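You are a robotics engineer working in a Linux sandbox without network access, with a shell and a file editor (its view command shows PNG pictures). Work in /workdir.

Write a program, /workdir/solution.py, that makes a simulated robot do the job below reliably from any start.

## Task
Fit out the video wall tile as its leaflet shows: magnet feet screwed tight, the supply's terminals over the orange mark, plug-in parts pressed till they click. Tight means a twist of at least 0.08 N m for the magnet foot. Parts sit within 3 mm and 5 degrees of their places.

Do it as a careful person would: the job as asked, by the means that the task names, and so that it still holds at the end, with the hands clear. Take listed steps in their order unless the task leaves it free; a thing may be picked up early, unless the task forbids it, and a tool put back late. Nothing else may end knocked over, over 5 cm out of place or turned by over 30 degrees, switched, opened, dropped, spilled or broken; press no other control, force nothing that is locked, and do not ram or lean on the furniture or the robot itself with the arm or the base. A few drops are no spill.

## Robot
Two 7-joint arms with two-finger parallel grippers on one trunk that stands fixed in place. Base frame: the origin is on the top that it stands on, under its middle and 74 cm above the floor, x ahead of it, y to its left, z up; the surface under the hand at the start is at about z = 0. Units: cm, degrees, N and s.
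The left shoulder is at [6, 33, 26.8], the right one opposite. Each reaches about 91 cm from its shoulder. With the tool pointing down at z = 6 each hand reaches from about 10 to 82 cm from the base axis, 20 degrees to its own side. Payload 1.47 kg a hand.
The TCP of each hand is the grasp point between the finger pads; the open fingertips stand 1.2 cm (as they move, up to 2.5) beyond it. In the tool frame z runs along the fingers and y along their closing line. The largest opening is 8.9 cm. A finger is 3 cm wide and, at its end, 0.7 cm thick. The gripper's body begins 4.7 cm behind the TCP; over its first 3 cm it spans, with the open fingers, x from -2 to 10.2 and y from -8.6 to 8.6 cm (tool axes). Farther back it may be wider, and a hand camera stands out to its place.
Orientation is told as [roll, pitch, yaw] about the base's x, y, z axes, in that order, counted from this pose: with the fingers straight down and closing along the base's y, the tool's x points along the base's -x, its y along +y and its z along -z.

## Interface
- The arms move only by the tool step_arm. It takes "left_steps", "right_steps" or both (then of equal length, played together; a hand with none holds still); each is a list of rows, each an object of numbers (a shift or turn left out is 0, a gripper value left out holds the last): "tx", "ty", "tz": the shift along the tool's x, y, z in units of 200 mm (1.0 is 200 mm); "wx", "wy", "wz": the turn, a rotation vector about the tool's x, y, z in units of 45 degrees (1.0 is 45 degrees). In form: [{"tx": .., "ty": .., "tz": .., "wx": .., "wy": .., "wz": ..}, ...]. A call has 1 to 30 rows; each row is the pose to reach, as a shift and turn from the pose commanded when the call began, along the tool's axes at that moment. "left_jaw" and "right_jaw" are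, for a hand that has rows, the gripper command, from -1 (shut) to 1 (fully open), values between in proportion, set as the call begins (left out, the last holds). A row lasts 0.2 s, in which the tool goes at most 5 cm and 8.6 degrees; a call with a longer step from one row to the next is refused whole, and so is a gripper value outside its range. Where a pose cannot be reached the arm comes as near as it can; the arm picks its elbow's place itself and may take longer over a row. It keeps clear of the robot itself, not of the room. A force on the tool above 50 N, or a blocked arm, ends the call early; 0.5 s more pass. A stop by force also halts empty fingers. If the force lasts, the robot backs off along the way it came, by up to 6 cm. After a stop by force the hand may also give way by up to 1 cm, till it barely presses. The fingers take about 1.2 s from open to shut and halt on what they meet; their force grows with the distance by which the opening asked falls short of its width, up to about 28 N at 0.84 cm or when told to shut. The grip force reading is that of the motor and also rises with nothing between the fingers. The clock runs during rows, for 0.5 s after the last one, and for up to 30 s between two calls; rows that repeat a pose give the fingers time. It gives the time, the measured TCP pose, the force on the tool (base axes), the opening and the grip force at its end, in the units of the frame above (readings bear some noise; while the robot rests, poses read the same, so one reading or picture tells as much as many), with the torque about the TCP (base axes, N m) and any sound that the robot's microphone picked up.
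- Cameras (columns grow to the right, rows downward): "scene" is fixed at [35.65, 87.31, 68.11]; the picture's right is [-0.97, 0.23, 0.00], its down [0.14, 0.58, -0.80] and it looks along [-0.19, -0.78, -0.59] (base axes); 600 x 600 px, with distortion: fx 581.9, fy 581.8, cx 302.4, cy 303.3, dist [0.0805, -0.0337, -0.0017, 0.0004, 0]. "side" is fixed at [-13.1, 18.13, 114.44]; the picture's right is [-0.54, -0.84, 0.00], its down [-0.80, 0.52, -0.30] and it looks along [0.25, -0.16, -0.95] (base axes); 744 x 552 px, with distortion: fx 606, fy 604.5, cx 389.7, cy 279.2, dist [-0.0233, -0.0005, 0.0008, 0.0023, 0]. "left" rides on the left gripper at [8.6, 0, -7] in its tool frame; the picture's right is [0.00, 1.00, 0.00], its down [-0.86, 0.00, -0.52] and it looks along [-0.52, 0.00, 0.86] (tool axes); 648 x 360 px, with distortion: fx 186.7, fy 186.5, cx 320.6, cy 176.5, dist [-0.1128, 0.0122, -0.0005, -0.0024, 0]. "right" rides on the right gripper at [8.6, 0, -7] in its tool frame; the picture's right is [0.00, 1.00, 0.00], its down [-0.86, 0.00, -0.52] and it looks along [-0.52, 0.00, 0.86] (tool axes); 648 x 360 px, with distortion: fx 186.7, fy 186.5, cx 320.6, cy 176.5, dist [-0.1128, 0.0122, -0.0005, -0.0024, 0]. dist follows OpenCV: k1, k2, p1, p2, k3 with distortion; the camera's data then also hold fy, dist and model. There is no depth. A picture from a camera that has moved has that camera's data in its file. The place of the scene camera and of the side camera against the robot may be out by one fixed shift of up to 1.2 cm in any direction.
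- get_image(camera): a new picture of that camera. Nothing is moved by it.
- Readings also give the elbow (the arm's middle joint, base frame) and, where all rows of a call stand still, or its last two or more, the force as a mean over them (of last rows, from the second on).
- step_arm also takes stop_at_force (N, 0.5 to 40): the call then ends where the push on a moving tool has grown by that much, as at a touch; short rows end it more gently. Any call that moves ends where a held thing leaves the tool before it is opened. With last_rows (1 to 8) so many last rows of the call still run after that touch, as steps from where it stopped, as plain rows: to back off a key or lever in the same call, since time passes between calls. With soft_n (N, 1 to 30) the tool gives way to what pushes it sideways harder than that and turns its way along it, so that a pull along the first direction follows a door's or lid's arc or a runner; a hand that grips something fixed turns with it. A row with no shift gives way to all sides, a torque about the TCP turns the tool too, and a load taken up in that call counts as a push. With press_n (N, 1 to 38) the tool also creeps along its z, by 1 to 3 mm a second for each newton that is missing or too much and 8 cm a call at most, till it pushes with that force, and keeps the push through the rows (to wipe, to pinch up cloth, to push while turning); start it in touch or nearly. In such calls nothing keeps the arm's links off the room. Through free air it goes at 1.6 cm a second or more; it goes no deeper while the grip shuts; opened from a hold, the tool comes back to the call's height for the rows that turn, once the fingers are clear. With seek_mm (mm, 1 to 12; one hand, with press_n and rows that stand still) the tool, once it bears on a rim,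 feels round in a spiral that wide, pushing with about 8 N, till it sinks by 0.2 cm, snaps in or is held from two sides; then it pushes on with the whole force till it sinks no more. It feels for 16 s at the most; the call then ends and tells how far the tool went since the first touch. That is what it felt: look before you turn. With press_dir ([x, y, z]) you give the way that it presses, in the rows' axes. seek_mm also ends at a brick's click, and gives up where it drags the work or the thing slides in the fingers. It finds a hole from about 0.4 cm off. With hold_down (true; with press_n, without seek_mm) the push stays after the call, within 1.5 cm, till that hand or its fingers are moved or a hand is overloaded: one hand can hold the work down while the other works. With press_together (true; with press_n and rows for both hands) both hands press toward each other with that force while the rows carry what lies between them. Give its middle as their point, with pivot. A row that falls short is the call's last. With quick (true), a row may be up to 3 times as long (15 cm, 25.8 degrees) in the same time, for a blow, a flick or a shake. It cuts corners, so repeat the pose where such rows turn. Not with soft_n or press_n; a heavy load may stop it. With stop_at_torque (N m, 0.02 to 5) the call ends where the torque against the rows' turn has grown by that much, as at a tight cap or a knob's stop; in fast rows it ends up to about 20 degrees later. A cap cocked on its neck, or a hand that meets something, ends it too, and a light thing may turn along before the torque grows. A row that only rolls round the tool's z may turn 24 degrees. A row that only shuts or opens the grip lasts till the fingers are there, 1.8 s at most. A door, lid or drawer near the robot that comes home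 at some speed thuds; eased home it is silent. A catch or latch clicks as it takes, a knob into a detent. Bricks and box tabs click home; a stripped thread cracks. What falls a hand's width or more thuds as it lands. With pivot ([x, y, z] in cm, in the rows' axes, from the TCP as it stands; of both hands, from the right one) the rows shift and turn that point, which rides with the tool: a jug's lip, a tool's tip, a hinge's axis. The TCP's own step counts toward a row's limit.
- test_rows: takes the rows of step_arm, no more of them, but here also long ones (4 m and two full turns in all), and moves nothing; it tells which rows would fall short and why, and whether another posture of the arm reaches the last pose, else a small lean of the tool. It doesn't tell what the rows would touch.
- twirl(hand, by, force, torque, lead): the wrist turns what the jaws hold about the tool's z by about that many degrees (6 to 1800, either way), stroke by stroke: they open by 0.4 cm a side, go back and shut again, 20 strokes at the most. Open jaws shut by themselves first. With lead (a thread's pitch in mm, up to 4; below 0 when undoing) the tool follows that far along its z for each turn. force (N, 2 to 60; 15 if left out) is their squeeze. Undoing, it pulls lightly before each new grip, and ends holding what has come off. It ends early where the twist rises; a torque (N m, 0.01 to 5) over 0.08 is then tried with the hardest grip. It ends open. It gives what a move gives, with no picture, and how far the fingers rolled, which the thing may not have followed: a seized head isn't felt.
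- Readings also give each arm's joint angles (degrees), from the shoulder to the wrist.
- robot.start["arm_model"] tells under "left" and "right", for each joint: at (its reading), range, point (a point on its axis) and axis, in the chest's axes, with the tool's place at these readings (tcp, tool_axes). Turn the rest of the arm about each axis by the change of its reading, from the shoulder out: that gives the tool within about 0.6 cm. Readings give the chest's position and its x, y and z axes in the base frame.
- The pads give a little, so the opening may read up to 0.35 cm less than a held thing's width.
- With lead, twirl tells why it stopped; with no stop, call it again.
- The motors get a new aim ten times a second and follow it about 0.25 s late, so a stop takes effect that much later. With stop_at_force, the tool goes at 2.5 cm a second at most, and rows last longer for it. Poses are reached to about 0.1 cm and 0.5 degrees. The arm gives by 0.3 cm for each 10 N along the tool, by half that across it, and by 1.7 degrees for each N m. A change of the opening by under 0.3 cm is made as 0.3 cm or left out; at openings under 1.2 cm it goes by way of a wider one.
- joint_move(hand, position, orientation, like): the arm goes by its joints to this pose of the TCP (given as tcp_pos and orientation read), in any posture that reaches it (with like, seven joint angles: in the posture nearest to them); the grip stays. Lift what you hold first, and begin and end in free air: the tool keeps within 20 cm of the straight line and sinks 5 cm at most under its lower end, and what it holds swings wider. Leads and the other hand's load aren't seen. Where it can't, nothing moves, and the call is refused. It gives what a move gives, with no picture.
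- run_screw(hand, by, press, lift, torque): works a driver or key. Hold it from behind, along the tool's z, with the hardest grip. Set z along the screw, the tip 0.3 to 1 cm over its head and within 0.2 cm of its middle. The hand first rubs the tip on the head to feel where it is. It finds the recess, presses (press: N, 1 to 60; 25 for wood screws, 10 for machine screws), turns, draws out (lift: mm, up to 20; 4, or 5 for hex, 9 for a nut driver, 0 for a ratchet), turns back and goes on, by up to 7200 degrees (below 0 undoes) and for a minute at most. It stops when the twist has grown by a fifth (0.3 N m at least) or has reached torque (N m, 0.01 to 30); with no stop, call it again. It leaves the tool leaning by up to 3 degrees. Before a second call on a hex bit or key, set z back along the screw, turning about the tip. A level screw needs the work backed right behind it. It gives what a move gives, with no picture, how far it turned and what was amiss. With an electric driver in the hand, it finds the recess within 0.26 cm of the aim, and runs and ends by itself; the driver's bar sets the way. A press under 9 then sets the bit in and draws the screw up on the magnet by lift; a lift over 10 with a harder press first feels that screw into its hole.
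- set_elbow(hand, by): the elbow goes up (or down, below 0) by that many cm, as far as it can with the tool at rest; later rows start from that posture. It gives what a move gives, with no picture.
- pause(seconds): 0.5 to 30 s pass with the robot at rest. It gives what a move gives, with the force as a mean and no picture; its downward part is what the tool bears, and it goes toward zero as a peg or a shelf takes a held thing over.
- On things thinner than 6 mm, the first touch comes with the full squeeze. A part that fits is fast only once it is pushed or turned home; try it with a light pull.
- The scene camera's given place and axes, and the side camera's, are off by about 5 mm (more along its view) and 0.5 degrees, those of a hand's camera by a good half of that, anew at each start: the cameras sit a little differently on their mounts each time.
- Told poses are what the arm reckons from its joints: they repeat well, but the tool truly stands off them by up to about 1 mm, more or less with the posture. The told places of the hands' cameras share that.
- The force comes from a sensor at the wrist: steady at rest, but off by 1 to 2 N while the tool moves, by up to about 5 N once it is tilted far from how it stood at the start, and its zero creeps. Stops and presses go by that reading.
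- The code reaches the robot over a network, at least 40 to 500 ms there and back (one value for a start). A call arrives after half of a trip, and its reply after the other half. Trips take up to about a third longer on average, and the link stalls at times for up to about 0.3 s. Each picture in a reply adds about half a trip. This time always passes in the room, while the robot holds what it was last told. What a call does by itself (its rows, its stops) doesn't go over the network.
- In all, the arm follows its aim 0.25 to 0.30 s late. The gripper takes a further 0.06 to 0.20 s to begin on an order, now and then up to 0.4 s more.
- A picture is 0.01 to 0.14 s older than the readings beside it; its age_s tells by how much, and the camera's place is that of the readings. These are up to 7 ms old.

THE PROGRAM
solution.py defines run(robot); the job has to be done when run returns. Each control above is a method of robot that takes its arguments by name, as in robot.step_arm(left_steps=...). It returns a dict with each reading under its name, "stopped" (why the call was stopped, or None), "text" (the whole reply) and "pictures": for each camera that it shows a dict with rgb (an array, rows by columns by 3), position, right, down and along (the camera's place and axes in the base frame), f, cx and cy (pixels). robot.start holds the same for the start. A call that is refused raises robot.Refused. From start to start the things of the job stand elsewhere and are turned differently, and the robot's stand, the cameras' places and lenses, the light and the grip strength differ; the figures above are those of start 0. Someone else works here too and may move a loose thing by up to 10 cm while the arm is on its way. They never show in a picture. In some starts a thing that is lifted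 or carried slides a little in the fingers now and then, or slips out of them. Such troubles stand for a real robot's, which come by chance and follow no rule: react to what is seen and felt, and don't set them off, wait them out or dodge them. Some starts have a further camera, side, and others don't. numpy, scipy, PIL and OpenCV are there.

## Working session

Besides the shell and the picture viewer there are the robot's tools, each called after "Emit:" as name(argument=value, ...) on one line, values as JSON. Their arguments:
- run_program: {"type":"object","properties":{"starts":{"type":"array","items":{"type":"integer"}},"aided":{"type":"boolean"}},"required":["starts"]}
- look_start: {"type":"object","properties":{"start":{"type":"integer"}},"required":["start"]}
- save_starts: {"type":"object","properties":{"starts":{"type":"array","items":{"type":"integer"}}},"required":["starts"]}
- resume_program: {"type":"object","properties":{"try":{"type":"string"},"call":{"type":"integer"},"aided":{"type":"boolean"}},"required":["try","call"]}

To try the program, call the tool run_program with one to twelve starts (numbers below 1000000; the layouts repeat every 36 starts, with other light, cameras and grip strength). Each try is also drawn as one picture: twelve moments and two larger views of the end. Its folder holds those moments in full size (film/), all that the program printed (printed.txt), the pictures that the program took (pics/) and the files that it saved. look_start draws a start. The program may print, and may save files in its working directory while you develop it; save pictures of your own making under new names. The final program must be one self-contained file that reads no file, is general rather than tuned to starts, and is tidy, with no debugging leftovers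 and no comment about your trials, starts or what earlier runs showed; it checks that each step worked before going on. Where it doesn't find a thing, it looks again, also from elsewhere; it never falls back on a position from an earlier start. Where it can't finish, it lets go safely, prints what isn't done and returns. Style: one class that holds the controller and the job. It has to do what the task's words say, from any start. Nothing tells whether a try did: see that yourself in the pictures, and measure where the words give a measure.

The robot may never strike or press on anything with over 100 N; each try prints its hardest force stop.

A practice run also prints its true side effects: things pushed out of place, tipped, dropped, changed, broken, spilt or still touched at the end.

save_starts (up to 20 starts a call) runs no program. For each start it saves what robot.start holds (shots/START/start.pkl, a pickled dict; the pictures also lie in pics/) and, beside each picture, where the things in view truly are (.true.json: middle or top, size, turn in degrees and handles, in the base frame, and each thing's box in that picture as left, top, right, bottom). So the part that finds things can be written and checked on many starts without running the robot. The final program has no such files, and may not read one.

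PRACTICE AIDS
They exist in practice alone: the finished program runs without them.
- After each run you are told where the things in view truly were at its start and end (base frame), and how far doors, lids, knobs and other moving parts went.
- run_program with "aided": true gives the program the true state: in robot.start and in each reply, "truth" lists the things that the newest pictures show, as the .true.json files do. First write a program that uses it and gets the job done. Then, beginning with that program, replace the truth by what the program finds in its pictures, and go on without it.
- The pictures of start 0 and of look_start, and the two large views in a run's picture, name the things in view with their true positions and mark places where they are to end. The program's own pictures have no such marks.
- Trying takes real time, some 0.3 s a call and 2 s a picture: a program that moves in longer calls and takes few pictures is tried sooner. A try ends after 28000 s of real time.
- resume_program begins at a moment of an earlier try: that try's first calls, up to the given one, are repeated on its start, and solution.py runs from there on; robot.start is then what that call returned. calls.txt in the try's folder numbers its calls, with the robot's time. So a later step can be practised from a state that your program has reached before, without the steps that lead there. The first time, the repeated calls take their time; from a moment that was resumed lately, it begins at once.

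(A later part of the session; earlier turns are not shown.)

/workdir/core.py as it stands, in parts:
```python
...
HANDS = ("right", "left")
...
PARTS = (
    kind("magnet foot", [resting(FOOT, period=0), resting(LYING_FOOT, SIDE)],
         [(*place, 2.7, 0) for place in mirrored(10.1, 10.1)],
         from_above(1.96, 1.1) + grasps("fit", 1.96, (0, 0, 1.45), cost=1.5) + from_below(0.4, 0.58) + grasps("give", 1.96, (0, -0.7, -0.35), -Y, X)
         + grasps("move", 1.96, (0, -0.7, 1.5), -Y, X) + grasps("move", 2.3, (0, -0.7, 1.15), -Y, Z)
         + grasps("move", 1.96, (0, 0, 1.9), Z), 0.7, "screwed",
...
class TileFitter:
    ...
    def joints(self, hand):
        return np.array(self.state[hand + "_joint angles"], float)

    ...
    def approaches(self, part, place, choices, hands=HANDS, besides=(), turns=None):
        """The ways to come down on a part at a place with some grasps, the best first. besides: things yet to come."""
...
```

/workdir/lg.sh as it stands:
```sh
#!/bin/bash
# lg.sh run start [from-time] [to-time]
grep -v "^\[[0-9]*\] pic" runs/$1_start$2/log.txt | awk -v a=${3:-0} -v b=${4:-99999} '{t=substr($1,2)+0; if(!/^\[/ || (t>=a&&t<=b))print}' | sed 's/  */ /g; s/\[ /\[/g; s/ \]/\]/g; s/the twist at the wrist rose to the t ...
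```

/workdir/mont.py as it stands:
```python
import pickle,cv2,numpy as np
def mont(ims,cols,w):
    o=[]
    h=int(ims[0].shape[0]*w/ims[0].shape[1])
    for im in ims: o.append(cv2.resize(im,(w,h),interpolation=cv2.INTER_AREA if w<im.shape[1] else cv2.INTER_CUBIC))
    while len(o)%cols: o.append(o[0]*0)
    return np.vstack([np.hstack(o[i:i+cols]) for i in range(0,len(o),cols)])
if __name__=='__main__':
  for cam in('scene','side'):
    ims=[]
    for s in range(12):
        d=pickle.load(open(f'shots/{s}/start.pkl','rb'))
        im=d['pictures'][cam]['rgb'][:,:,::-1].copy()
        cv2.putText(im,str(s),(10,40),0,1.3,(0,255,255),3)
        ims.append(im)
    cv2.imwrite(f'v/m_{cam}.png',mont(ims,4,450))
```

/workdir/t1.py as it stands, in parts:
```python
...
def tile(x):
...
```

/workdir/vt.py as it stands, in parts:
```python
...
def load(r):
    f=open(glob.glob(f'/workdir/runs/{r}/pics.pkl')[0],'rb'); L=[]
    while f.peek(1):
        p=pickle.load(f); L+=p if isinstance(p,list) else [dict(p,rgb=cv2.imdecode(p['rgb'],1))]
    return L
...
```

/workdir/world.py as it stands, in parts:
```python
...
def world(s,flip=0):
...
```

```bash
cd /workdir; cat fake.py | head -80; cat t18.py; cat dev.py; cat build.py; ls runs | awk -F_ '{print $1}' | uniq -c | tail -20
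```

```text
"""kinematic stand-in for the robot, to test planning offline"""
import pickle,copy,numpy as np
from core import *
class Fake:
    class Refused(Exception): pass
    def __init__(s,n):
        s.start=pickle.load(open(f'/workdir/shots/{n}/start.pkl','rb')); s.st=dict(s.start); s.k=TileFitter(s); s.n=0
    def setq(s,h,q):
        T=s.k.forward(h,q)[0]; s.st=dict(s.st); s.st[h+'_joint angles']=list(q); s.st[h+'_tcp_pos']=list(T[:3,3]); s.st[h+'_orientation']=list(Rotation.from_matrix(T[:3,:3]@DOWN).as_euler('xyz',degrees=True)); s.st['stopped']=None; s.st['time']+=2; return s.st
    def joint_move(s,hand,position,orientation,like): s.n+=1; return s.setq(hand,s.k.inverse(hand,pose(position,Rotation.from_euler('xyz',orientation,degrees=True).as_matrix()@DOWN),[like])[0][0])
    def pause(s,seconds): return s.st
    def get_image(s,camera): return dict(pictures=s.start['pictures'])
"""kinematic rehearsal of the whole job on true layouts"""
from vt import *
from world import *
import world as W
from multiprocessing import Pool
class Reh(TileFitter):
    def log(s,*w): 
        if 'fitted' not in str(w[-1]): s.out.append(' '.join(map(str,w)))
    def note(s,*w):
        if w[0]=='road plain' or w[0]=='road' and w[1]==w[3]-1 and w[1]<3: s.out.append(w[0])
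        if w[0]=='tight': s.out.append(f'tight {w[1]:.1f} {w[2]:.1f}')
        if w[0]=='no travel' and 0: s.out.append(f'NT {w[1][0]} {s.joints(w[1]).round().astype(int)}>{w[3].round().astype(int)}')
    def see(s,h): return s.viewpoint(h,s.joints(h),s.joints(OTHER[h]))
    def set_jaws(s,h,o): s.robot.st[h+'_width']=o; s.state=s.robot.st
    def can_glide(s,*a): return True
    def glide(s,h,T,*a,**k): s.state=s.robot.setq(h,s.inverse(h,T,[s.joints(h)])[0][0]); return True
    def call(s,name,**a):
        if s.held[a['hand']]: s.zs.append(carry(s.tool(a['hand'])@s.held[a['hand']].in_hand,s.held[a['hand']].body.corners)[:,2].min())
        s.state=getattr(s.robot,name)(**a); return s.state
    def survey(s,spots,sought=None):
        if sought: raise Setback('lost')
        n=sum(bool(s.look_at(carry(s.tile,(*p,0)),30)) for p in spots)
        if n<len(spots): s.out.append(f'survey {n}')
    def examine(s,t):
        a=s.look_at(middle(t),19) or s.look_at(middle(t),28)
        if not a: t.like-=.3; raise Setback('no view')
        b=s.look_at(middle(t),17,[a.hand],[a]) or s.look_at(middle(t),20,unlike=[a])
        if not b or np.degrees(np.arccos(unit(a.camera[:3,3]-middle(t))@unit(b.camera[:3,3]-middle(t))))<15: s.out.append(f'poor views {t.kind.name}')
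        t.like=.75-.02*s.setbacks; return t
    def take(s,p,w,a):
        s.set_jaws(w.hand,p.kind and w.opening); s.reach(w,p.place); s.set_jaws(w.hand,w.grasp.width); s.n+=1
        if w.cost>6: s.out.append(f'{p.kind.name} take {w.cost:.1f}')
        s.held[w.hand]=p; p.in_hand=inv(w.pose); p.asked=0; p.width=w.grasp.width; s.loose=[x for x in s.loose if x is not p]; s.lift(w.hand)
    def let_go(s,h,P,o): p=s.held[h]; p.place=P; p.like=2; s.loose.append(p); s.held[h]=None; s.set_jaws(h,o); s.glide(h,s.tool(h)@HOVER)
    def put_down(s,h,first=()):
        p=s.held[h]; super().put_down(h,first); p.place=pose((0,0,.5))@p.place; p.tilted=False
    def hand_over(s,g,fit):
        p,t=s.held[g],OTHER[g]; s.set_jaws(t,fit.grasp.width+1.5)
        for o in s.meeting(g,fit):
            if s.go(g,o.giving,o.give) and s.travel(t,o.taking,o.give@o.take@STAND_OFF[0]): break
        else: raise Setback('no meet')
        s.glide(t,o.give@o.take); s.set_jaws(t,fit.grasp.width); s.held[t]=Record(**{**vars(p),'rest':p.kind.rests[0],'body':p.kind.body,'in_hand':inv(o.take)@p.in_hand,'width':fit.grasp.width}); s.held[g]=None; s.glide(g,s.tool(g)@pose((0,0,-9)))
    def calibrate_both(s): pass
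    def install(s,h):
        p=s.held[h]; seat,w=min([(st,s.ways_down(h,s.tile@st)) for st in s.free_seats(p.kind)],key=lambda e:e[1][0].cost if e[1] else 99)
        if not w: raise Setback('cannot be fitted as held')
        if w[0].cost>4.5: s.out.append(f'{p.kind.name} fit {w[0].cost:.1f}')
        s.reach(w[0],s.tile@seat); s.held[h]=None; p.place=s.tile@seat; s.tick_off(p,seat)
    def find_tile(s): pass
    def shove(s,p):
        o=s.shoves(p); s.out.append(f'SHOVE {p.kind.name} {o and o[0].shift.round()}')
        if not o: raise Setback('no shove')
        s.reach(o[0].way,o[0].place); p.place=pose(o[0].shift)@p.place
    def lift(s,h): s.glide(h,s.tool(h)@LOW_HOVER)
def one(a):
    n,flip=a; k=world(n,flip); k.__class__=Reh; k.out=[]; k.zs=[]; k.n=0; t0=time.time(); N=len(k.loose)
    for kd in PARTS: 
        m=sum(p.kind is kd for p in k.loose)
        if m<len(kd.seats): k.fitted+=[Record(body=kd.body,place=k.tile@st,seat=st) for st in kd.seats[m:]]
    k.run()
    from collections import Counter
    return f"{n}/{flip} {time.time()-t0:.0f}s picks {k.n}/{N} hops {k.robot.n} z {np.percentile(k.zs,[0,25,50,75,90,100]).round(1)} "+'; '.join(f'{a}'+(f' x{c}' if c>1 else '') for a,c in Counter(k.out).items() if a!='the tile is fitted out')
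if __name__=='__main__':
    with Pool(2) as P:
        for r in P.imap(one,eval(sys.argv[1])): print(r,flush=True)
import pickle,io,time as _time
REG=[o for k in PARTS+HOLDERS for o in [k,k.body,*k.rests,*k.fallen,*[r.body for r in k.rests+k.fallen],*k.seats,*k.grasps]]
IDS={id(o):i+1 for i,o in enumerate(REG)}
np.set_printoptions(precision=2,suppress=True,linewidth=170)
class Dev(TileFitter):
    def __init__(s,robot):
        s.pics=[]; s.np=0; super().__init__(robot)
    def snap(s,cam,tag=''):
        r=s.robot.get_image(camera=cam); p=r['pictures'][cam]
        s.dump_pics(); s.np+=1; s.pics.append(dict(p,tag=tag,cam=cam,truth=r.get('truth'),rd={k:v for k,v in s.state.items() if k not in('pictures','truth')}))
        return p
    tag=''
    def log(s,*w):
        with open('log.txt','a') as f: print(f"[{s.state['time']:.0f}]",*w,file=f)
    def note(s,*w):
        s.log(*[np.round(x,2) if isinstance(x,(float,np.floating,tuple)) else x for x in w])
    def take_picture(s,h):
        import sys
        f=sys._getframe(2); tag=f.f_code.co_name
        if tag in('look_at',): tag=f.f_back.f_code.co_name
        s.call('pause',seconds=.5); p=s.snap(h,tag)
        s.pics[-1].update(mount=s.cameras[h].mount,gain=s.cameras[h].gain,tile=s.tile,leaflet=s.leaflet,held={a:(b.kind.name,b.in_hand) for a,b in s.held.items() if b},fitted=[(t.kind.name,t.place) for t in s.fitted],holders=[(t.kind.name,t.place) for t in s.holders])
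        s.log('pic',s.np-1,tag,h[0])
        for a,b in s.held.items():
            T=[t for t in s.pics[-1]['truth'] or [] if b and t['name']==b.kind.name]
            if T:
                E=s.tool(a)@b.in_hand; c=carry(E,b.body.middle); t=min(T,key=lambda t:np.linalg.norm(t['centre']-c))
                s.note('TRUE',a,(t['centre']-c)@s.tool(a)[:3,:3],'tilt',t['tilt'],np.degrees(np.arccos(min(1,E[2,2]))))
        return p['rgb']
    verbose=False
    def call(s,name,**a):
        try: r=super().call(name,**a)
        except Setback:
            s.log('  LOST in',name,[s.tool(h)[:3,3] for h in HANDS],s.state['stopped'],s.state.get('heard')); raise
        extra={k:v for k,v in r.items() if not k.startswith(('left_','right_','chest','stop')) and 'joints allow' not in k and 'head pan' not in k and k not in('time','text','pictures','truth')}
        if r['stopped'] and 'as was asked' not in r['stopped'] and name!='twirl' or s.verbose or set(extra)-{'fingers rolled','strokes'} and extra.get('heard')!='snap':
            h=a.get('hand') or ('left' if 'left_steps' in a else 'right')
            s.log('  >',name,h[0],*[f'{k}={v}' for k,v in a.items() if not k.endswith('steps') and k not in('hand','like','position','orientation')],'tcp',s.tool(h)[:3,3],'F',s.force(h),'mean',r.get(h+'_mean force'),'M',np.array(r[h+'_moment']),'w',s.width(h),'|',(r['stopped'] or '').split('; the commanded')[0].replace('the force on the tool ',''),extra or '')
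        return r
    states=[]
    def keep(s,tag):
        f=io.BytesIO(); P=pickle.Pickler(f); P.persistent_id=lambda o:IDS.get(id(o))
        for t in s.loose+s.fitted+s.holders+[b for b in s.held.values() if b]: t.view=None
        P.dump({k:getattr(s,k) for k in('slipped_at','searches','tile','leaflet','holders','loose','fitted','held','upset','phantoms','misses','failed','setbacks')}|{'cameras':{h:Record(**{**vars(c),'frames':[c.frames[0][:1,:1]]*8 if c.frames else [],'table':[]}) for h,c in s.cameras.items()}})
        s.states.append((s.state['time'],tag,f.getvalue()))
    def restore(s,run):
        L=pickle.load(open(f'/workdir/runs/{run}/states.pkl','rb')); t,tag,b=min(L,key=lambda e:abs(e[0]-s.state['time']))
        U=pickle.Unpickler(io.BytesIO(b)); U.persistent_load=lambda i:REG[i-1]; C=s.cameras; vars(s).update(U.load()); [setattr(s.cameras[h],'optics',C[h].optics) for h in HANDS]; s.log('restored',t,tag)
    def advance(s,made):
        s.keep('advance'); s.log('--',made.name); return super().advance(made)
    def install(s,h):
        s.keep('install'); return super().install(h)
    def dump(s):
        pickle.dump(s.states,open('states.pkl','wb')); s.dump_pics()
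    def dump_pics(s):
        with open('pics.pkl','ab') as f:
            for p in s.pics: pickle.dump(dict(p,rgb=cv2.imencode('.png',p['rgb'])[1]),f)
        s.pics=[]
    def goto(s,h,T,margin=0):
        q,ok=s.postures(h,T)
        c=s.clearance(h,q,s.obstacles())[0]
        if not ok[0] or c<margin: raise RuntimeError(('skip',h,T[:3,3],ok,c,q))
        r=s.travel(h,q[0],T)
        if not r: raise RuntimeError(('travel failed',h,T[:3,3]))
        return r
def down(x,y,z,yaw=0,pitch=0): return pose((x,y,z),rot('z',yaw)@rot('y',pitch)@DOWN)
import sys,glob,ast,re
src=''.join(open(f).read() for f in sorted(glob.glob('/workdir/src/*.py')))
open('/workdir/core.py','w').write(src)
if len(sys.argv)>1: src+='\n'+open('/workdir/dev.py').read()+'\n'+open(sys.argv[1]).read()
else:
    drop=set()
    for n in ast.walk(ast.parse(src)):
        if isinstance(n,ast.Expr) and ast.unparse(n).startswith('self.note('): drop|=set(range(n.lineno,n.end_lineno+1))
    src=''.join(l for i,l in enumerate(src.splitlines(True),1) if i not in drop)
    src=re.sub(r'\n{4,}','\n\n\n',src); src=re.sub(r'\n{3,}(    # ---)',r'\n\n\1',src)
    assert 'note(' not in src
open('/workdir/solution.py','w').write(src)
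compile(src,'solution.py','exec')
      1 038
      1 039
      1 040
      8 041
      4 042
      6 043
      2 044
     12 045
     12 046
      3 047
      1 048
      1 049
      1 050
      1 051
      1 052
     12 053
      1 054
      1 055
      1 056
      2 057
```

```bash
cd /workdir; cat src/c_things.py
```

```text
# ---------------------------------------------------------------------- the things of the job

def resting(body, turn=np.eye(3), period=360):
    """A way to rest on level ground, and how that looks from above. The look repeats after period degrees."""
    corners = body.corners @ turn.T
    low, high = corners.min(0), corners.max(0)
    place = pose((*-(turn @ body.core.mean(0))[:2], -low[2]), turn)
    length = np.linalg.norm((high - low)[:2])
    scale = int(np.clip(round(18 / length), 2, 4))
    return Record(body=body, pose=place, period=period, scale=scale, height=0.8 * (high - low)[2], kind=None,
                  picture=top_view(body, place, scale, 0.6), yaws=np.arange(0, period or 1, 10 if length > 9 else 15 if length > 4 else 30))


def grasps(use, width, tips, along=(0, 0, -1), closing=(0, 1, 0), cost=0.0):
    """Tool poses in a part's frame, with the camera to either side.

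    The fingertips stand at one of the points tips, and the fingers point along a direction. use says what the
    grasp is good for: to fit the part, to give it to the other hand, or only to move it.
    """
    turn = axes(np.cross(closing, along), along)
    return [Record(use=use, width=width, cost=cost + 0.5 * ((rank + 1) // 2) ** 2,
                   pose=pose(tip, turn @ rot("z", flip)) @ pose((0, 0, -tip_depth(width))))
            for rank, tip in enumerate(np.reshape(tips, (-1, 3))) for flip in (0, 180)]


def awkward(grasp):
    """Other forms of a grasp for tight places: with an end of the fingertips, and leaning about that end."""
    to_tips = pose((0, 0, tip_depth(grasp.width)))
    return [Record(use="move", width=grasp.width, cost=grasp.cost + extra,
                   pose=grasp.pose @ to_tips @ pose((-overlap * side, 0, 0)) @ pose(turn=rot("y", side * lean))
                   @ pose((1.5 * side, 0, 0)) @ inv(to_tips))
            for overlap, extra, leans in ((0.45, 0.5, (0, 12, 23, 34, 45)), (0.2, 4, (0, 12)))
            for side in (-1, 1) for lean in leans]


def prods(turn, rear, crest):
    """Poses of the shut hand, turned a given way, to move a part along x: behind its rear, and on its crest.

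    Behind it, the fingertips stand near the ground, or high enough to pass over the tile's rim or its sockets.
    """
    balls = finger_spheres(0)
    centres = balls[:, :3] @ turn.T
    under = centres[:, 2] - balls[:, 3]
    under, lowest = under - under.min(), under.min()
    tip = np.r_[centres[under < 0.2, :2].mean(0), lowest]
    places = [("drag", 7 + abs(side), crest - tip + (0, side, 0)) for side in (0, -0.4, 0.4)]
    for level in (0.25, 0.68, 1.08):
        pushing = under < crest[2] - level - 0.25
        if pushing.any():
            front = (centres[:, 0] + balls[:, 3])[under < crest[2] - level].max()
            places += [("push", level + abs(side), (rear - 0.4 - front, side - tip[1], level - lowest))
                       for side in (0, -0.7, 0.7)]
    return [Record(use=use, width=0, cost=cost, pose=pose(place, turn)) for use, cost, place in places]


def kind(name, rests, seats=(), holds=(), rim=0.8, joint="plugged", fallen=()):
    """A kind of thing. The first rest is the one in which it is fitted; fallen ones are looked for after a fall.

    Seats are in the tile's frame and lie rim below the top of their sockets.
    """
    body, period = rests[0].body, rests[0].period
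    low, high = body.corners.min(0), body.corners.max(0)
    half = (high - low) / 2
    radius = max(half[2], 0.9)
    spread = [np.linspace(-1, 1, int(np.ceil(side / radius))) * max(side - 0.7 * radius, 0) for side in half[:2]]
    made = Record(name=name, rests=rests, fallen=list(fallen), body=body, rim=rim, joint=joint,
                  seats=[flat(*seat) for seat in seats],
                  grasps=list(holds) + [other for grasp in holds if grasp.use == "move" for other in awkward(grasp)],
                  turns=np.array([flat(0, 0, 0, yaw) for yaw in range(0, 360, period or 15)]),
                  balls=np.array([(x, y, half[2], 1.2 * radius) for x, y in itertools.product(*spread)]))
    for rest in rests + made.fallen:
        rest.kind = made
    return made


# Where a hand waits before it comes down, empty and with a part, and before it closes in on a part in the other hand.
HOVER, LOW_HOVER = pose((0, 0, -6)), pose((0, 0, -3.5))
STAND_OFF = (pose((-4, 0, -6)), pose((0.5, 0, -2.5)))
# How the shut hand may be turned to push or drag a part.
PRODS = [lean @ rot("z", yaw) @ DOWN for yaw in range(0, 360, 90)
         for lean in [np.eye(3)] + [rot(axis, angle) for axis in "xy" for angle in (-45, -22, 22, 45)]]
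# Spots round the tile, in its frame, from which the whole table is seen.
SPOTS = ((3, -7), (3, 7), (21, 36), (-2, 36), (-25, 36), (-25, 12), (-25, -12), (-25, -36), (-2, -36), (21, -36))
MOUNT = pose((8.6, 0, -7), axes((0, 1, 0), (-0.5175, 0, 0.8557)))
OPEN_PADS = shape(slab("black", 1.45, 0.375, -2.95, 1.06, both(0, 4.845)),
                  slab(None, 1.55, 0.4, -3.2, 0.5, both(0, 5.5)), slab(None, 1.7, 3.2, -7, -2.5, both(0, 7.7)))

# The tile's frame lies on the table under its middle; x runs from the power sockets to the pins' sockets.
TILE = shape(
    slab("grey", 12.2, 12.2, 0, 2.4),
    slab("grey", 1, 1, 2.4, 3.39, mirrored(10.1, 10.1)), slab("silver", 1, 1, 3.39, 3.4, mirrored(10.1, 10.1)),
    drum("black", 0.21, 3.4, 3.41, mirrored(10.1, 10.1)),
    slab("yellow", 0.92, 0.92, 2.4, 3.4, both(10.6, 5.2)), drum("black", 0.32, 3.4, 3.41, both(10.6, 5.2)),
    slab("grey", 1, 1, 2.4, 3.4, both(7, 4.4)), slab("black", 0.51, 0.51, 3.4, 3.41, both(6.97, 4.39)),
    slab("white", 2.12, 5.24, 2.98, 2.99, (1.4, 0)), slab("black", 1.61, 0.2, 2.99, 3, both(1.4, 4)),
    slab("grey", 1.8, 0.9, 2.4, 3.4, both(0, 10.15)), slab("black", 1.25, 0.51, 3.4, 3.41, both(0, 10.15)),
    slab("grey", 2.45, 0.2, 2.4, 3.6, both(1.4, 5.8)), slab("grey", 2.6, 0.15, 2.4, 3.4, both(-5.2, 7.25)),
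    slab("grey", 0.15, 1.85, 2.4, 3.4, both(-2.8, 5.35) + both(-7.6, 5.35)),
    slab("orange", 1.93, 0.63, 2.4, 2.43, (-5.2, -6.1)), slab("blue", 1.52, 1.52, 2.4, 3.4, (-10.2, 4.6)),
    slab("white", 1.52, 1.52, 3.39, 3.4, (-10.2, -4.6)), drum("dark", 0.91, 3.4, 3.41, (-10.2, -4.6)),
    slab(None, 0.2, 12.5, 0, 3, mirrored(12.3, 0)), slab(None, 12.5, 0.2, 0, 3, mirrored(0, 12.3)),
    slab(None, 13.75, 13.75, 0, 1), spacing=0.4)
TILE_REST = resting(TILE)
FIXTURE = shape(slab("silver", 13.75, 13.75, 0, 1), slab("grey", 0.2, 12.55, 0, 3, mirrored(12.35, 0)),
                slab("grey", 12.55, 0.2, 0, 3, mirrored(0, 12.35)), slab("silver", 0.55, 2, 0, 2.2, mirrored(13.2, 10.5)),
                slab("silver", 2, 0.55, 0, 2.2, mirrored(10.5, 13.2)), spacing=9)
# The leaflet leans away from the tile; its frame lies in the middle of its lower edge, with z up along its face.
LEAFLET = shape(slab("white", 0.15, 21, 0, 30.5, (0.15, 0)), spacing=1.0)
LEAFLET_STAND = shape(slab("silver", 9.6, 21, 0, 0.2, (9.7, 0)), spacing=9)
LEAFLET_LEAN = pose((0, 0, 0.1), rot("y", 30))
HOLDERS = (
    kind("magnet holder", [resting(shape(
        slab("white", 4.87, 8.08, 0, 1.3), drum("dark", 0.3, 1.3, 1.31, mirrored(2.7, 5.57) + mirrored(2.7, 0))), period=180)]),
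    kind("lock holder", [resting(shape(
        slab("white", 5.85, 6.85, 0, 1.3), slab("grey", 1.25, 0.5, 1.3, 1.31, both(-2.58, 3.28)),
        slab("grey", 0.5, 0.5, 1.3, 1.31, both(3.56, 4.4))))]))

# A part's frame lies under its middle as it is fitted, with x along its length.
SIDE, OVER = rot("x", 90), rot("x", 180)
X, Y, Z = np.eye(3)
FOOT = shape(drum("grey", 0.2, 0, 0.7), drum("silver", 0.98, 0.7, 0.71), drum("steel", 0.98, 0.71, 2.28),
             drum("silver", 0.98, 2.28, 2.29), drum("dark", 0.68, 2.29, 2.3))
LYING_FOOT = shape(drum("dark", 0.2, 0, 0.7), drum("dark", 0.98, 0.7, 0.71), drum("silver", 0.98, 0.71, 2.29),
                   drum("black", 0.68, 2.29, 2.3))
BOARD = shape(slab("green", 5.4, 2.3, 0.6, 0.8), slab("dark", 3.3, 1.74, 0.8, 1.3),
              slab("black", 2.44, 0.17, 1.3, 1.31, both(0, 1.19)), slab("silver", 0.7, 1.74, 0.8, 1.7, mirrored(4.55, 0)),
              slab("gold", 0.15, 1.5, 0, 0.6, mirrored(4, 0)))
CARD = shape(slab("blue", 3.4, 1.8, 0.52, 0.7), slab("silver", 1.55, 1.5, 0.7, 1.53),
             slab("dark", 0.53, 0.66, 0.7, 0.8, mirrored(2.48, 0)), slab("gold", 2.3, 0.12, 0, 0.52, both(0, 1.19)))
COVER = shape(slab("yellow", 6.45, 2.9, 0, 3))
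SUPPLY = shape(slab("steel", 7.02, 2.22, 0, 2.39), slab("white", 7.02, 2.22, 2.39, 2.4),
               slab("orange", 0.66, 1.98, 2.4, 2.9, (6.14, 0)))
INLET, OUTLET = (shape(drum(colour, 0.85, 0, 0.8), drum(colour, 1.3, 0.8, 2.78), drum("dark", 0.9, 2.78, 2.79),
                       drum(colour, 0.5, 2.79, 2.8)) for colour in ("blue", "white"))
LOCK = shape(slab("red", 2.65, 0.8, 0.8, 2.08), slab("silver", 1.22, 0.48, 0, 0.8))
PIN = shape(drum("gold", 0.27, 0, 0.8), drum("gold", 0.62, 0.8, 2.1), drum("gold", 0.62, 2.1, 2.9, taper=0.42))
HANDLE = shape(slab("orange", 5.05, 0.7, 2.85, 4.17), slab("orange", 0.62, 0.68, 0.8, 2.85, mirrored(4.43, 0)),
               slab("silver", 0.48, 0.48, 0, 0.8, mirrored(4.4, 0)))


def along_length(height, *offsets):
    return [(x, 0, height) for x in dict.fromkeys([0] + [side * offset for offset in offsets for side in (1, -1)])]


def from_above(width, height, slide=0.0, *ends):
    """The grasps of an upright part: in its middle or a little to either side, and to move it, at its ends too."""
    return grasps("fit", width, along_length(height, slide)) + grasps("move", width, along_length(height, *ends))


def from_below(width, height, x=0.0, closing=Y):
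    """The grasps of a part that lies upside down; they leave its top to the other hand."""
    return grasps("give", width, along_length(height, x)[-2:], Z, closing)


def plug(name, body, y):
    return kind(name, [resting(body, period=0)], [(-10.2, y, 2.6, 0)],
                from_above(2.6, 1.2) + from_below(1.7, 0.65) + grasps("give", 1.7, (0, -0.8, -0.98), -Y, X)
                + grasps("move", 2.6, (0, -0.9, 1.8), -Y, X), fallen=[resting(body, SIDE), resting(body, OVER, 0)])


# The parts in the leaflet's order.
PARTS = (
    kind("magnet foot", [resting(FOOT, period=0), resting(LYING_FOOT, SIDE)],
         [(*place, 2.7, 0) for place in mirrored(10.1, 10.1)],
         from_above(1.96, 1.1) + grasps("fit", 1.96, (0, 0, 1.45), cost=1.5) + from_below(0.4, 0.58) + grasps("give", 1.96, (0, -0.7, -0.35), -Y, X)
         + grasps("move", 1.96, (0, -0.7, 1.5), -Y, X) + grasps("move", 2.3, (0, -0.7, 1.15), -Y, Z)
         + grasps("move", 1.96, (0, 0, 1.9), Z), 0.7, "screwed",
         [resting(FOOT, OVER, 0), resting(FOOT, rot("x", 42))]),
    kind("hub board", [resting(BOARD, period=180)], [(1.4, 0, 2.47, 90)],
         from_above(4.6, 0.25, 1.5, 3.8) + grasps("move", 3.48, along_length(0.95, 4.55)[1:]) + from_below(4.6, 1.3, 3.6), 0.52, fallen=[resting(BOARD, OVER, 180)]),
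    kind("receiving card", [resting(CARD, period=180)], [(1.4, 0, 3.25, 90)],
         from_above(3.0, 0.82) + grasps("move", 6.8, (0, 0, 0.2), -Z, X) + from_below(6.8, 1.2, closing=X)
         + grasps("move", 3.6, (0, 0, 1.2), Z), 0.53, fallen=[resting(CARD, OVER, 180)]),
    kind("hub cover", [resting(COVER, period=180)], [(1.4, 0, 2.4, 90)],
         from_above(5.8, 1.3, 1.5, 3.8) + from_below(5.8, 1.7, 3.8)
         + grasps("give", 3.0, [(x, 0, 1.5) for x in (-5.2, 5.2)], -Y, Z), 1.2, "laid",
         [resting(COVER, OVER, 180), resting(COVER, SIDE, 180)]),
    kind("power supply", [resting(SUPPLY)], [(-5.2, 0, 2.4, -90)],
         from_above(4.4, 1.2, 1.2, 3, 4.6) + from_below(4.4, 1.7, 3.5)
         + [grasp for side in (-Y, Y) for grasp in grasps("give", 2.4, [(x, 0, 1.2) for x in (-3.5, 3.5)], side, Z)],
         1.0, "laid", [resting(SUPPLY, turn) for turn in (OVER, SIDE, SIDE.T)]),
    plug("power inlet", INLET, 4.6),
    plug("power outlet", OUTLET, -4.6),
    kind("side lock", [resting(LOCK, period=180), resting(LOCK, SIDE)], [(0, side * 10.15, 2.6, 0) for side in (-1, 1)],
         from_above(1.6, 1.0) + from_below(5.3, 1.7, closing=X)
         + grasps("give", 5.3, [(0, -0.55, 0.5), (0, -0.55, 1.4)], -Y, X) + grasps("move", 5.3, (0, -0.55, 1.4), -Y, X)
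         + grasps("move", 2.08, (0, -0.55, 1.04), -Y, Z) + grasps("move", 1.6, (0, 0, 1.7), Z),
         fallen=[resting(LOCK, OVER, 180)]),
    kind("locating pin", [resting(PIN, period=0), resting(PIN, SIDE)], [(10.6, side * 5.2, 2.6, 0) for side in (-1, 1)],
         from_above(1.24, 1.0) + grasps("give", 0.54, (0, -0.42, -1), -Y, X)
         + grasps("move", 1.24, (0, -0.42, 1.45), -Y, X) + grasps("move", 2.9, (0, -0.42, 1.45), -Y, Z)),
    kind("carrying handle", [resting(HANDLE, period=180), resting(HANDLE, SIDE)], [(6.97, 0, 2.6, 90)],
         from_above(1.4, 2.7) + from_below(1.36, 2.4, 4.43)
         + grasps("give", 1.24, [(x, -0.48, 1.1) for x in (-4.43, 4.43)], -Y, X)
         + grasps("move", 1.32, [(x, -0.48, 3.51) for x in (0, -2, 2)], -Y, Z)
         + grasps("move", 1.24, [(x, -0.48, 1.1) for x in (-4.43, 4.43)], -Y, X), fallen=[resting(HANDLE, OVER, 180)]))
```

```bash
cd /workdir; cat world.py; cat vt.py | head -30; cat > t70.py <<'E'
from vt import *
from world import *
for n in range(36):
    k=world(n,0); k.setbacks=0
    made=PARTS[0]; p=Record(kind=made,body=made.body,rest=made.rests[0],place=None,like=1)
    out=[]
    for seat in made.seats:
        P=k.tile@seat; p.place=P
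        W=k.approaches(p,P,[g for g in made.grasps if g.use=='fit'])
        b={h:next((w for w in W if w.hand==h),None) for h in HANDS}
        if not W or W[0].cost>2.5:
            out.append(f"{P[:2,3].round(0)} "+' '.join(f"{h[0]}:{w.cost:.1f}{w.joints.round().astype(int)}" if w else f'{h[0]}:-' for h,w in b.items()))
    print(n,*out,sep='\n   ') if out else None
E
export OMP_NUM_THREADS=1 OPENBLAS_NUM_THREADS=1; python3 t70.py
```

```text
"""truth layouts as things, for offline planning tests"""
from core import *
from lay import layout,tile_xy
from fake import Fake
K={k.name:k for k in PARTS+HOLDERS}
def thing(t,flip=0):
    k=K[t['name']]; rest=k.rests[int(t['tilt']>45)]
    return k,rest
def world(s,flip=0):
    k=TileFitter(Fake(s)); c=tile_xy(s) if s!=29 else (36.5,-49); k.tile=flat(*c,0,0); k.leaflet=k.tile@pose((16.2,0,0))
    L=layout(s); hs={'lock holder':flat(c[0]+7,c[1]+27,0,0),'magnet holder':flat(c[0]-8,c[1]+27,0,0)}
    if s==23: hs['magnet holder']=flat(c[0]-5.6,c[1]+25.4,0,0)
    if s==29: hs['magnet holder']=flat(c[0]-11.2,c[1]+25.6,0,0); hs['lock holder']=flat(c[0]+4.8,c[1]+25.9,0,0)
    if s==9: hs['magnet holder']=flat(c[0]-6.8,c[1]+26.6,0,0)
    for t in L:
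        if t['name']=='lock holder': hs[t['name']]=flat(*t['centre'][:2],0,t['yaw']+90)
        elif t['name']=='tile leaflet': k.leaflet=flat(*t['centre'][:2],0,t['yaw']+90)@pose((-9.7,0,0))
        elif t['name'] in K and t['name']!='magnet holder':
            kd,rest=thing(t); yaw=YAW(t)
            k.loose.append(Record(kind=kd,rest=rest,body=rest.body,place=flat(*t['centre'][:2],max(t['foot_top_z'][0],0),yaw+180*flip)@rest.pose,like=1,t=t,tilted=False))
    k.holders=[Record(kind=K[n],body=K[n].body,place=p) for n,p in hs.items()]
    return k
def YAW(t): return t['yaw']+(90 if t['name'] in('side lock','locating pin') else 0)
"""dev helpers for vision tests"""
import pickle,sys,glob,time,os
os.system('cd /workdir && python3 -c "import glob;open(\'core.py\',\'w\').write(\'\'.join(open(f).read() for f in sorted(glob.glob(\'src/*.py\'))))"')
from core import *
import core
from mont import mont
np.set_printoptions(precision=2,suppress=True,linewidth=170)
NOM=pose((8.65,0,-7.1),axes((0,1,0),(-.5175,0,.8557)))
def toolof(rd,h): return pose(rd[h+'_tcp_pos'],Rotation.from_euler('xyz',rd[h+'_orientation'],degrees=True).as_matrix()@DOWN)
def mkview(p,mount=NOM,gain=1.,rd=None,h=None):
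    rd=rd or p['rd']; h=h or p['cam']; T=toolof(rd,h)
    rgb=cv2.GaussianBlur(np.float32(p['rgb']),(0,0),.5)*np.float32(gain)
    return Record(rgb=p['rgb'],tones=tone(rgb),camera=T@mount,tool=T,hand=h,width=rd[h+'_width'],focal=np.array([p['f'],p['fy']]),centre=np.array([p['cx'],p['cy']]),lens=p['dist'],size=np.array([648,360]),screens=[(gripper_shape(rd[h+'_width']),T)],balls=np.zeros((0,4)))
def overlay(view,body,place,n=400,reach=2,half=None,edges=True,at=None):
    uv=project(view,carry(place,body.corners)); c=(uv.min(0)+uv.max(0))/2 if at is None else np.array(at); half=half or (uv.max(0)-uv.min(0)).max()/2+6
    k=n/(2*half); M=np.array([[-k,0,n/2+k*c[0]],[0,-k,n/2+k*c[1]]])
    im=cv2.warpAffine(view.rgb[:,:,::-1],M,(n,n),flags=cv2.INTER_CUBIC); im=((im/255)**.75*290).clip(0,255).astype(np.uint8)
    e=find_edges(view,body,place,reach) if edges else None
    if e:
        px=project(view,carry(place,e.points)); q=px+e.across*e.offset[:,None]
        for a,b,t in zip(px@M[:,:2].T+M[:,2],q@M[:,:2].T+M[:,2],e.trust):
            cv2.circle(im,tuple(np.int32(a*16)),20,(255,0,255),-1,cv2.LINE_AA,4)
            if t>.3: cv2.line(im,tuple(np.int32(a*16)),tuple(np.int32(b*16)),(0,255,0),1,cv2.LINE_AA,4)
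    return im
def load(r):
    f=open(glob.glob(f'/workdir/runs/{r}/pics.pkl')[0],'rb'); L=[]
    while f.peek(1):
        p=pickle.load(f); L+=p if isinstance(p,list) else [dict(p,rgb=cv2.imdecode(p['rgb'],1))]
    return L
def label(im,t): cv2.putText(im,str(t),(3,14),0,.45,(0,255,255),1,cv2.LINE_AA); return im
6
   [ 26. -39.] r:15.2[ 43 -19 -49 148 160 -46   9] l:-
9
   [ 21. -44.] r:13.9[ 39 -35 -54 155 144 -53 -76] l:-
13
   [ 26. -39.] r:15.1[ 43 -19 -49 148 160 -46 -81] l:-
23
   [ 26. -39.] r:15.1[ 42 -18 -49 148 161 -46   9] l:-
29
   [ 26. -39.] r:15.1[ 43 -19 -49 148 160 -46  10] l:-
```

```bash
cd /workdir; grep -H "turned" runs/*/log.txt | grep -v "twist" | cut -c1-230 | tail -40; for s in 9 13 23 29 42 45 81 121 131 137; do ls -d runs/*_start$s 2>/dev/null | tr '\n' ' '; done
```

```text
runs/043_start51/log.txt:[669] turned 400.0 None
runs/043_start51/log.txt:[970] turned 400.0 None
runs/043_start63/log.txt:[318] turned 400.0 None
runs/043_start63/log.txt:[515] turned 400.0 None
runs/043_start63/log.txt:[656] turned 400.0 None
runs/043_start63/log.txt:[1202] turned 400.0 None
runs/043_start81/log.txt:[611] turned 400.0 None
runs/043_start81/log.txt:[820] turned 400.0 None
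runs/043_start81/log.txt:[911] turned 400.0 None
runs/043_start99/log.txt:[263] turned 400.0 None
runs/043_start99/log.txt:[504] turned 400.0 None
runs/043_start99/log.txt:[722] turned 400.0 None
runs/043_start99/log.txt:[4119] locating pin: it has turned in the fingers
runs/045_start121/log.txt:[371] magnet foot: it has turned in the fingers
runs/045_start121/log.txt:[1076] turned 252.0 the arm has no room for the strokes 
runs/045_start121/log.txt:[1138] turned 252.0 the arm has no room for the strokes 
runs/045_start121/log.txt:[1262] turned 1152.0 the arm has no room for the strokes 
runs/045_start121/log.txt:[1361] turned 162.0 the arm has no room for the strokes 
runs/049_start119/log.txt:[855] magnet foot: it has turned in the fingers
runs/049_start119/log.txt:[866] magnet foot: it has turned in the fingers
runs/053_start131/log.txt:[1193] turned 254.0 the arm has no room for the strokes 
runs/053_start131/log.txt:[1254] turned 253.0 the arm has no room for the strokes 
runs/053_start131/log.txt:[1316] turned 252.0 the arm has no room for the strokes 
runs/053_start131/log.txt:[1426] turned 163.0 the arm has no room for the strokes 
runs/053_start131/log.txt:[1488] turned 253.0 the arm has no room for the strokes 
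runs/053_start131/log.txt:[1599] turned 163.0 the arm has no room for the strokes 
runs/053_start131/log.txt:[1660] turned 252.0 the arm has no room for the strokes 
runs/053_start131/log.txt:[1771] turned 162.0 the arm has no room for the strokes 
runs/053_start131/log.txt:[1833] turned 253.0 the arm has no room for the strokes 
runs/053_start136/log.txt:[951] turned 991.0 the grip shut on nothing 
runs/053_start137/log.txt:[928] turned 252.0 the arm has no room for the strokes 
runs/053_start137/log.txt:[994] turned 252.0 the arm has no room for the strokes 
runs/053_start137/log.txt:[1061] turned 252.0 the arm has no room for the strokes 
runs/053_start137/log.txt:[1190] turned 433.0 the arm has no room for the strokes 
runs/053_start137/log.txt:[1256] turned 253.0 the arm has no room for the strokes 
runs/053_start137/log.txt:[1373] turned 252.0 the arm has no room for the strokes 
runs/053_start137/log.txt:[1441] turned 253.0 the arm has no room for the strokes 
runs/053_start137/log.txt:[1558] turned 252.0 the arm has no room for the strokes 
runs/053_start137/log.txt:[1624] turned 203.0 the arm has no room for the strokes 
runs/053_start140/log.txt:[235] turned 750.0 the grip shut on nothing 
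runs/013_start9 runs/046_start13 runs/013_start23 runs/013_start29 runs/035_start42 runs/046_start42 runs/025_start45 runs/027_start45 runs/028_start45 runs/029_start45 runs/030_start45 runs/031_start45 runs/032_start45 runs/033_start45 runs/034_start45 runs/041_start45 runs/043_start45 runs/035_start81 runs/043_start81 runs/045_start121 runs/053_start131 runs/053_start137 
```

```bash
cd /workdir; python3 - <<'E'
import pickle
s=pickle.load(open('shots/23/start.pkl','rb'))
print(s['arm_model']['right']['range'])
E
```

```text
[[-175.0, 175.0], [-116.0, 118.0], [-175.0, 175.0], [-3.0, 181.0], [-175.0, 175.0], [-95.0, 178.0], [-175.0, 175.0]]
```

```bash
cd /workdir; ./lg.sh 053 137 880 1760 | cut -c1-220 | head -90; grep -n "turned" runs/043_start81/log.txt runs/046_start42/log.txt runs/046_start13/log.txt runs/041_start45/log.txt | cut -c1-200; cat job2.py job6.py | head -60
```

```text
[883] TRUE right [0.01 0.08 0.01] tilt 1 0.22
[883] in hand [0.01 -0.02] 0.69 0.54 0.51
[889] rim -0.03
[893] probe [0. 0.] [-0.03 0.04] 0.25 0.25
[928] turned 252.0 the arm has no room for the strokes 
[928] at [-0.07 -0.08 0.58]
[931] > step_arm r tcp [26.36 -39.23 9.98] F [-0.2 -0.4 -0.3] mean None M [0.05 -0.02 0.01] w 3.46 | {'right hand out of reach, approached as far as the arm can': 'row 3 
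[940] top right 0.52
[994] turned 252.0 the arm has no room for the strokes 
[994] at [0.14 0.05 0.43]
[1007] top right 0.48
[1061] turned 252.0 the arm has no room for the strokes 
[1061] at [0.16 0.05 0.4]
[1075] top right 0.44
[1089] foot: it is caught
[1089] -- foot
[1104] measured 0 [26.3 -39. 4.13] [1.44 1.35 1.23] 0.0
[1124] top right 0.45
[1190] turned 433.0 the arm has no room for the strokes 
[1190] at [0.09 0.06 0.24]
[1193] > step_arm r tcp [26.36 -39.27 9.61] F [-0.3 -0.5 -0.3] mean None M [0.07 -0.04 0.01] w 3.46 | {'right hand out of reach, approached as far as the arm can': 'row 3
[1203] top right 0.35
[1256] turned 253.0 the arm has no room for the strokes 
[1256] at [0.16 0.07 0.26]
[1259] > step_arm r tcp [26.4 -39.23 8.84] F [-0.3 -0.2 -0.1] mean None M [0.04 -0.04 0.] w 3.49 | {'right hand out of reach, approached as far as the arm can': 'row 2 (r
[1269] top right 0.32
[1284] foot: it is caught
[1284] -- foot
[1299] measured 0 [26.32 -39. 4.01] [1.36 1.33 1.29] 0.0
[1320] top right 0.31
[1373] turned 252.0 the arm has no room for the strokes 
[1373] at [0.13 0.05 0.27]
[1387] top right 0.26
[1441] turned 253.0 the arm has no room for the strokes 
[1441] at [0.07 0.01 0.21]
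[1444] > step_arm r tcp [26.28 -39.24 8.97] F [-0.5 -0.5 0.2] mean None M [0.06 -0.08 0.01] w 3.49 | {'right hand out of reach, approached as far as the arm can': 'row 3 
[1454] top right 0.21
[1470] foot: it is caught
[1470] -- foot
[1484] measured 0 [26.32 -38.99 3.9] [1.37 1.31 1.26] 0.0
[1505] top right 0.2
[1558] turned 252.0 the arm has no room for the strokes 
[1558] at [0.11 0.07 0.05]
[1571] top right 0.16
[1624] turned 203.0 the arm has no room for the strokes 
[1624] at [0.04 0.06 0.06]
[1639] top right 0.12
[1653] foot: it is caught
[1653] -- foot
[1668] measured 0 [26.29 -38.98 3.79] [1.34 1.3 1.25] 0.0
[1678] measured 0 [26.29 -38.98 3.8] [1.15 1.11 1.11] 0.0
[1700] top right 0.13
[1722] turned 1.0 tight 
[1722] at [0.1 -0.03 -0.04]
[1735] top right 0.13
[1736] foot fitted
[1736] -- hub board
[1748] measured 0 [30.03 -85.3 0.81] [1.41 1.4 1.] 0.0
[1759] take right fit 4.6 6.1 [0.07 0.06] 0.8 0.0
runs/043_start81/log.txt:102:[611] turned 400.0 None
runs/043_start81/log.txt:142:[820] turned 400.0 None
runs/043_start81/log.txt:150:[911] turned 400.0 None
runs/041_start45/log.txt:24:[211] turned 400.0 None
runs/041_start45/log.txt:42:[349] turned 400.0 None
runs/041_start45/log.txt:84:[589] turned 400.0 None
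CASES=[('045_start125',2230,8),('045_start119',747,0),('045_start119',1557,0)]
def run(robot):
    s=Dev(robot); name,t,i=min(CASES,key=lambda c:abs(c[1]-s.state['time'])); s.restore(name); made=PARTS[i]; n=len(s.fitted)
    s.failed={h:[] for h in HANDS}; s.misses=[]; s.slipped_at=None
    try:
        s.persist(s.advance,made,lambda _:len(s.fitted)>n,9)
    except Exception:
        import traceback; s.log(traceback.format_exc()); print('EXC')
    s.dump()
def run(robot):
    r=robot.start; s=Dev(robot); s.log(r['text'][:900]); s.restore('053_start141'); s.verbose=True
    h='left'; s.snap(h); s.log(s.tool(h)[:3,3],s.tool(h)[:3,2],[t['centre'] for t in s.pics[-1]['truth'] if 'foot' in t['name']], carry(s.tool(h)@s.held[h].in_hand,FOOT.middle))
    s.held[h].asked=0
    try: s.lift(h)
    except Setback as e: s.log(e)
```

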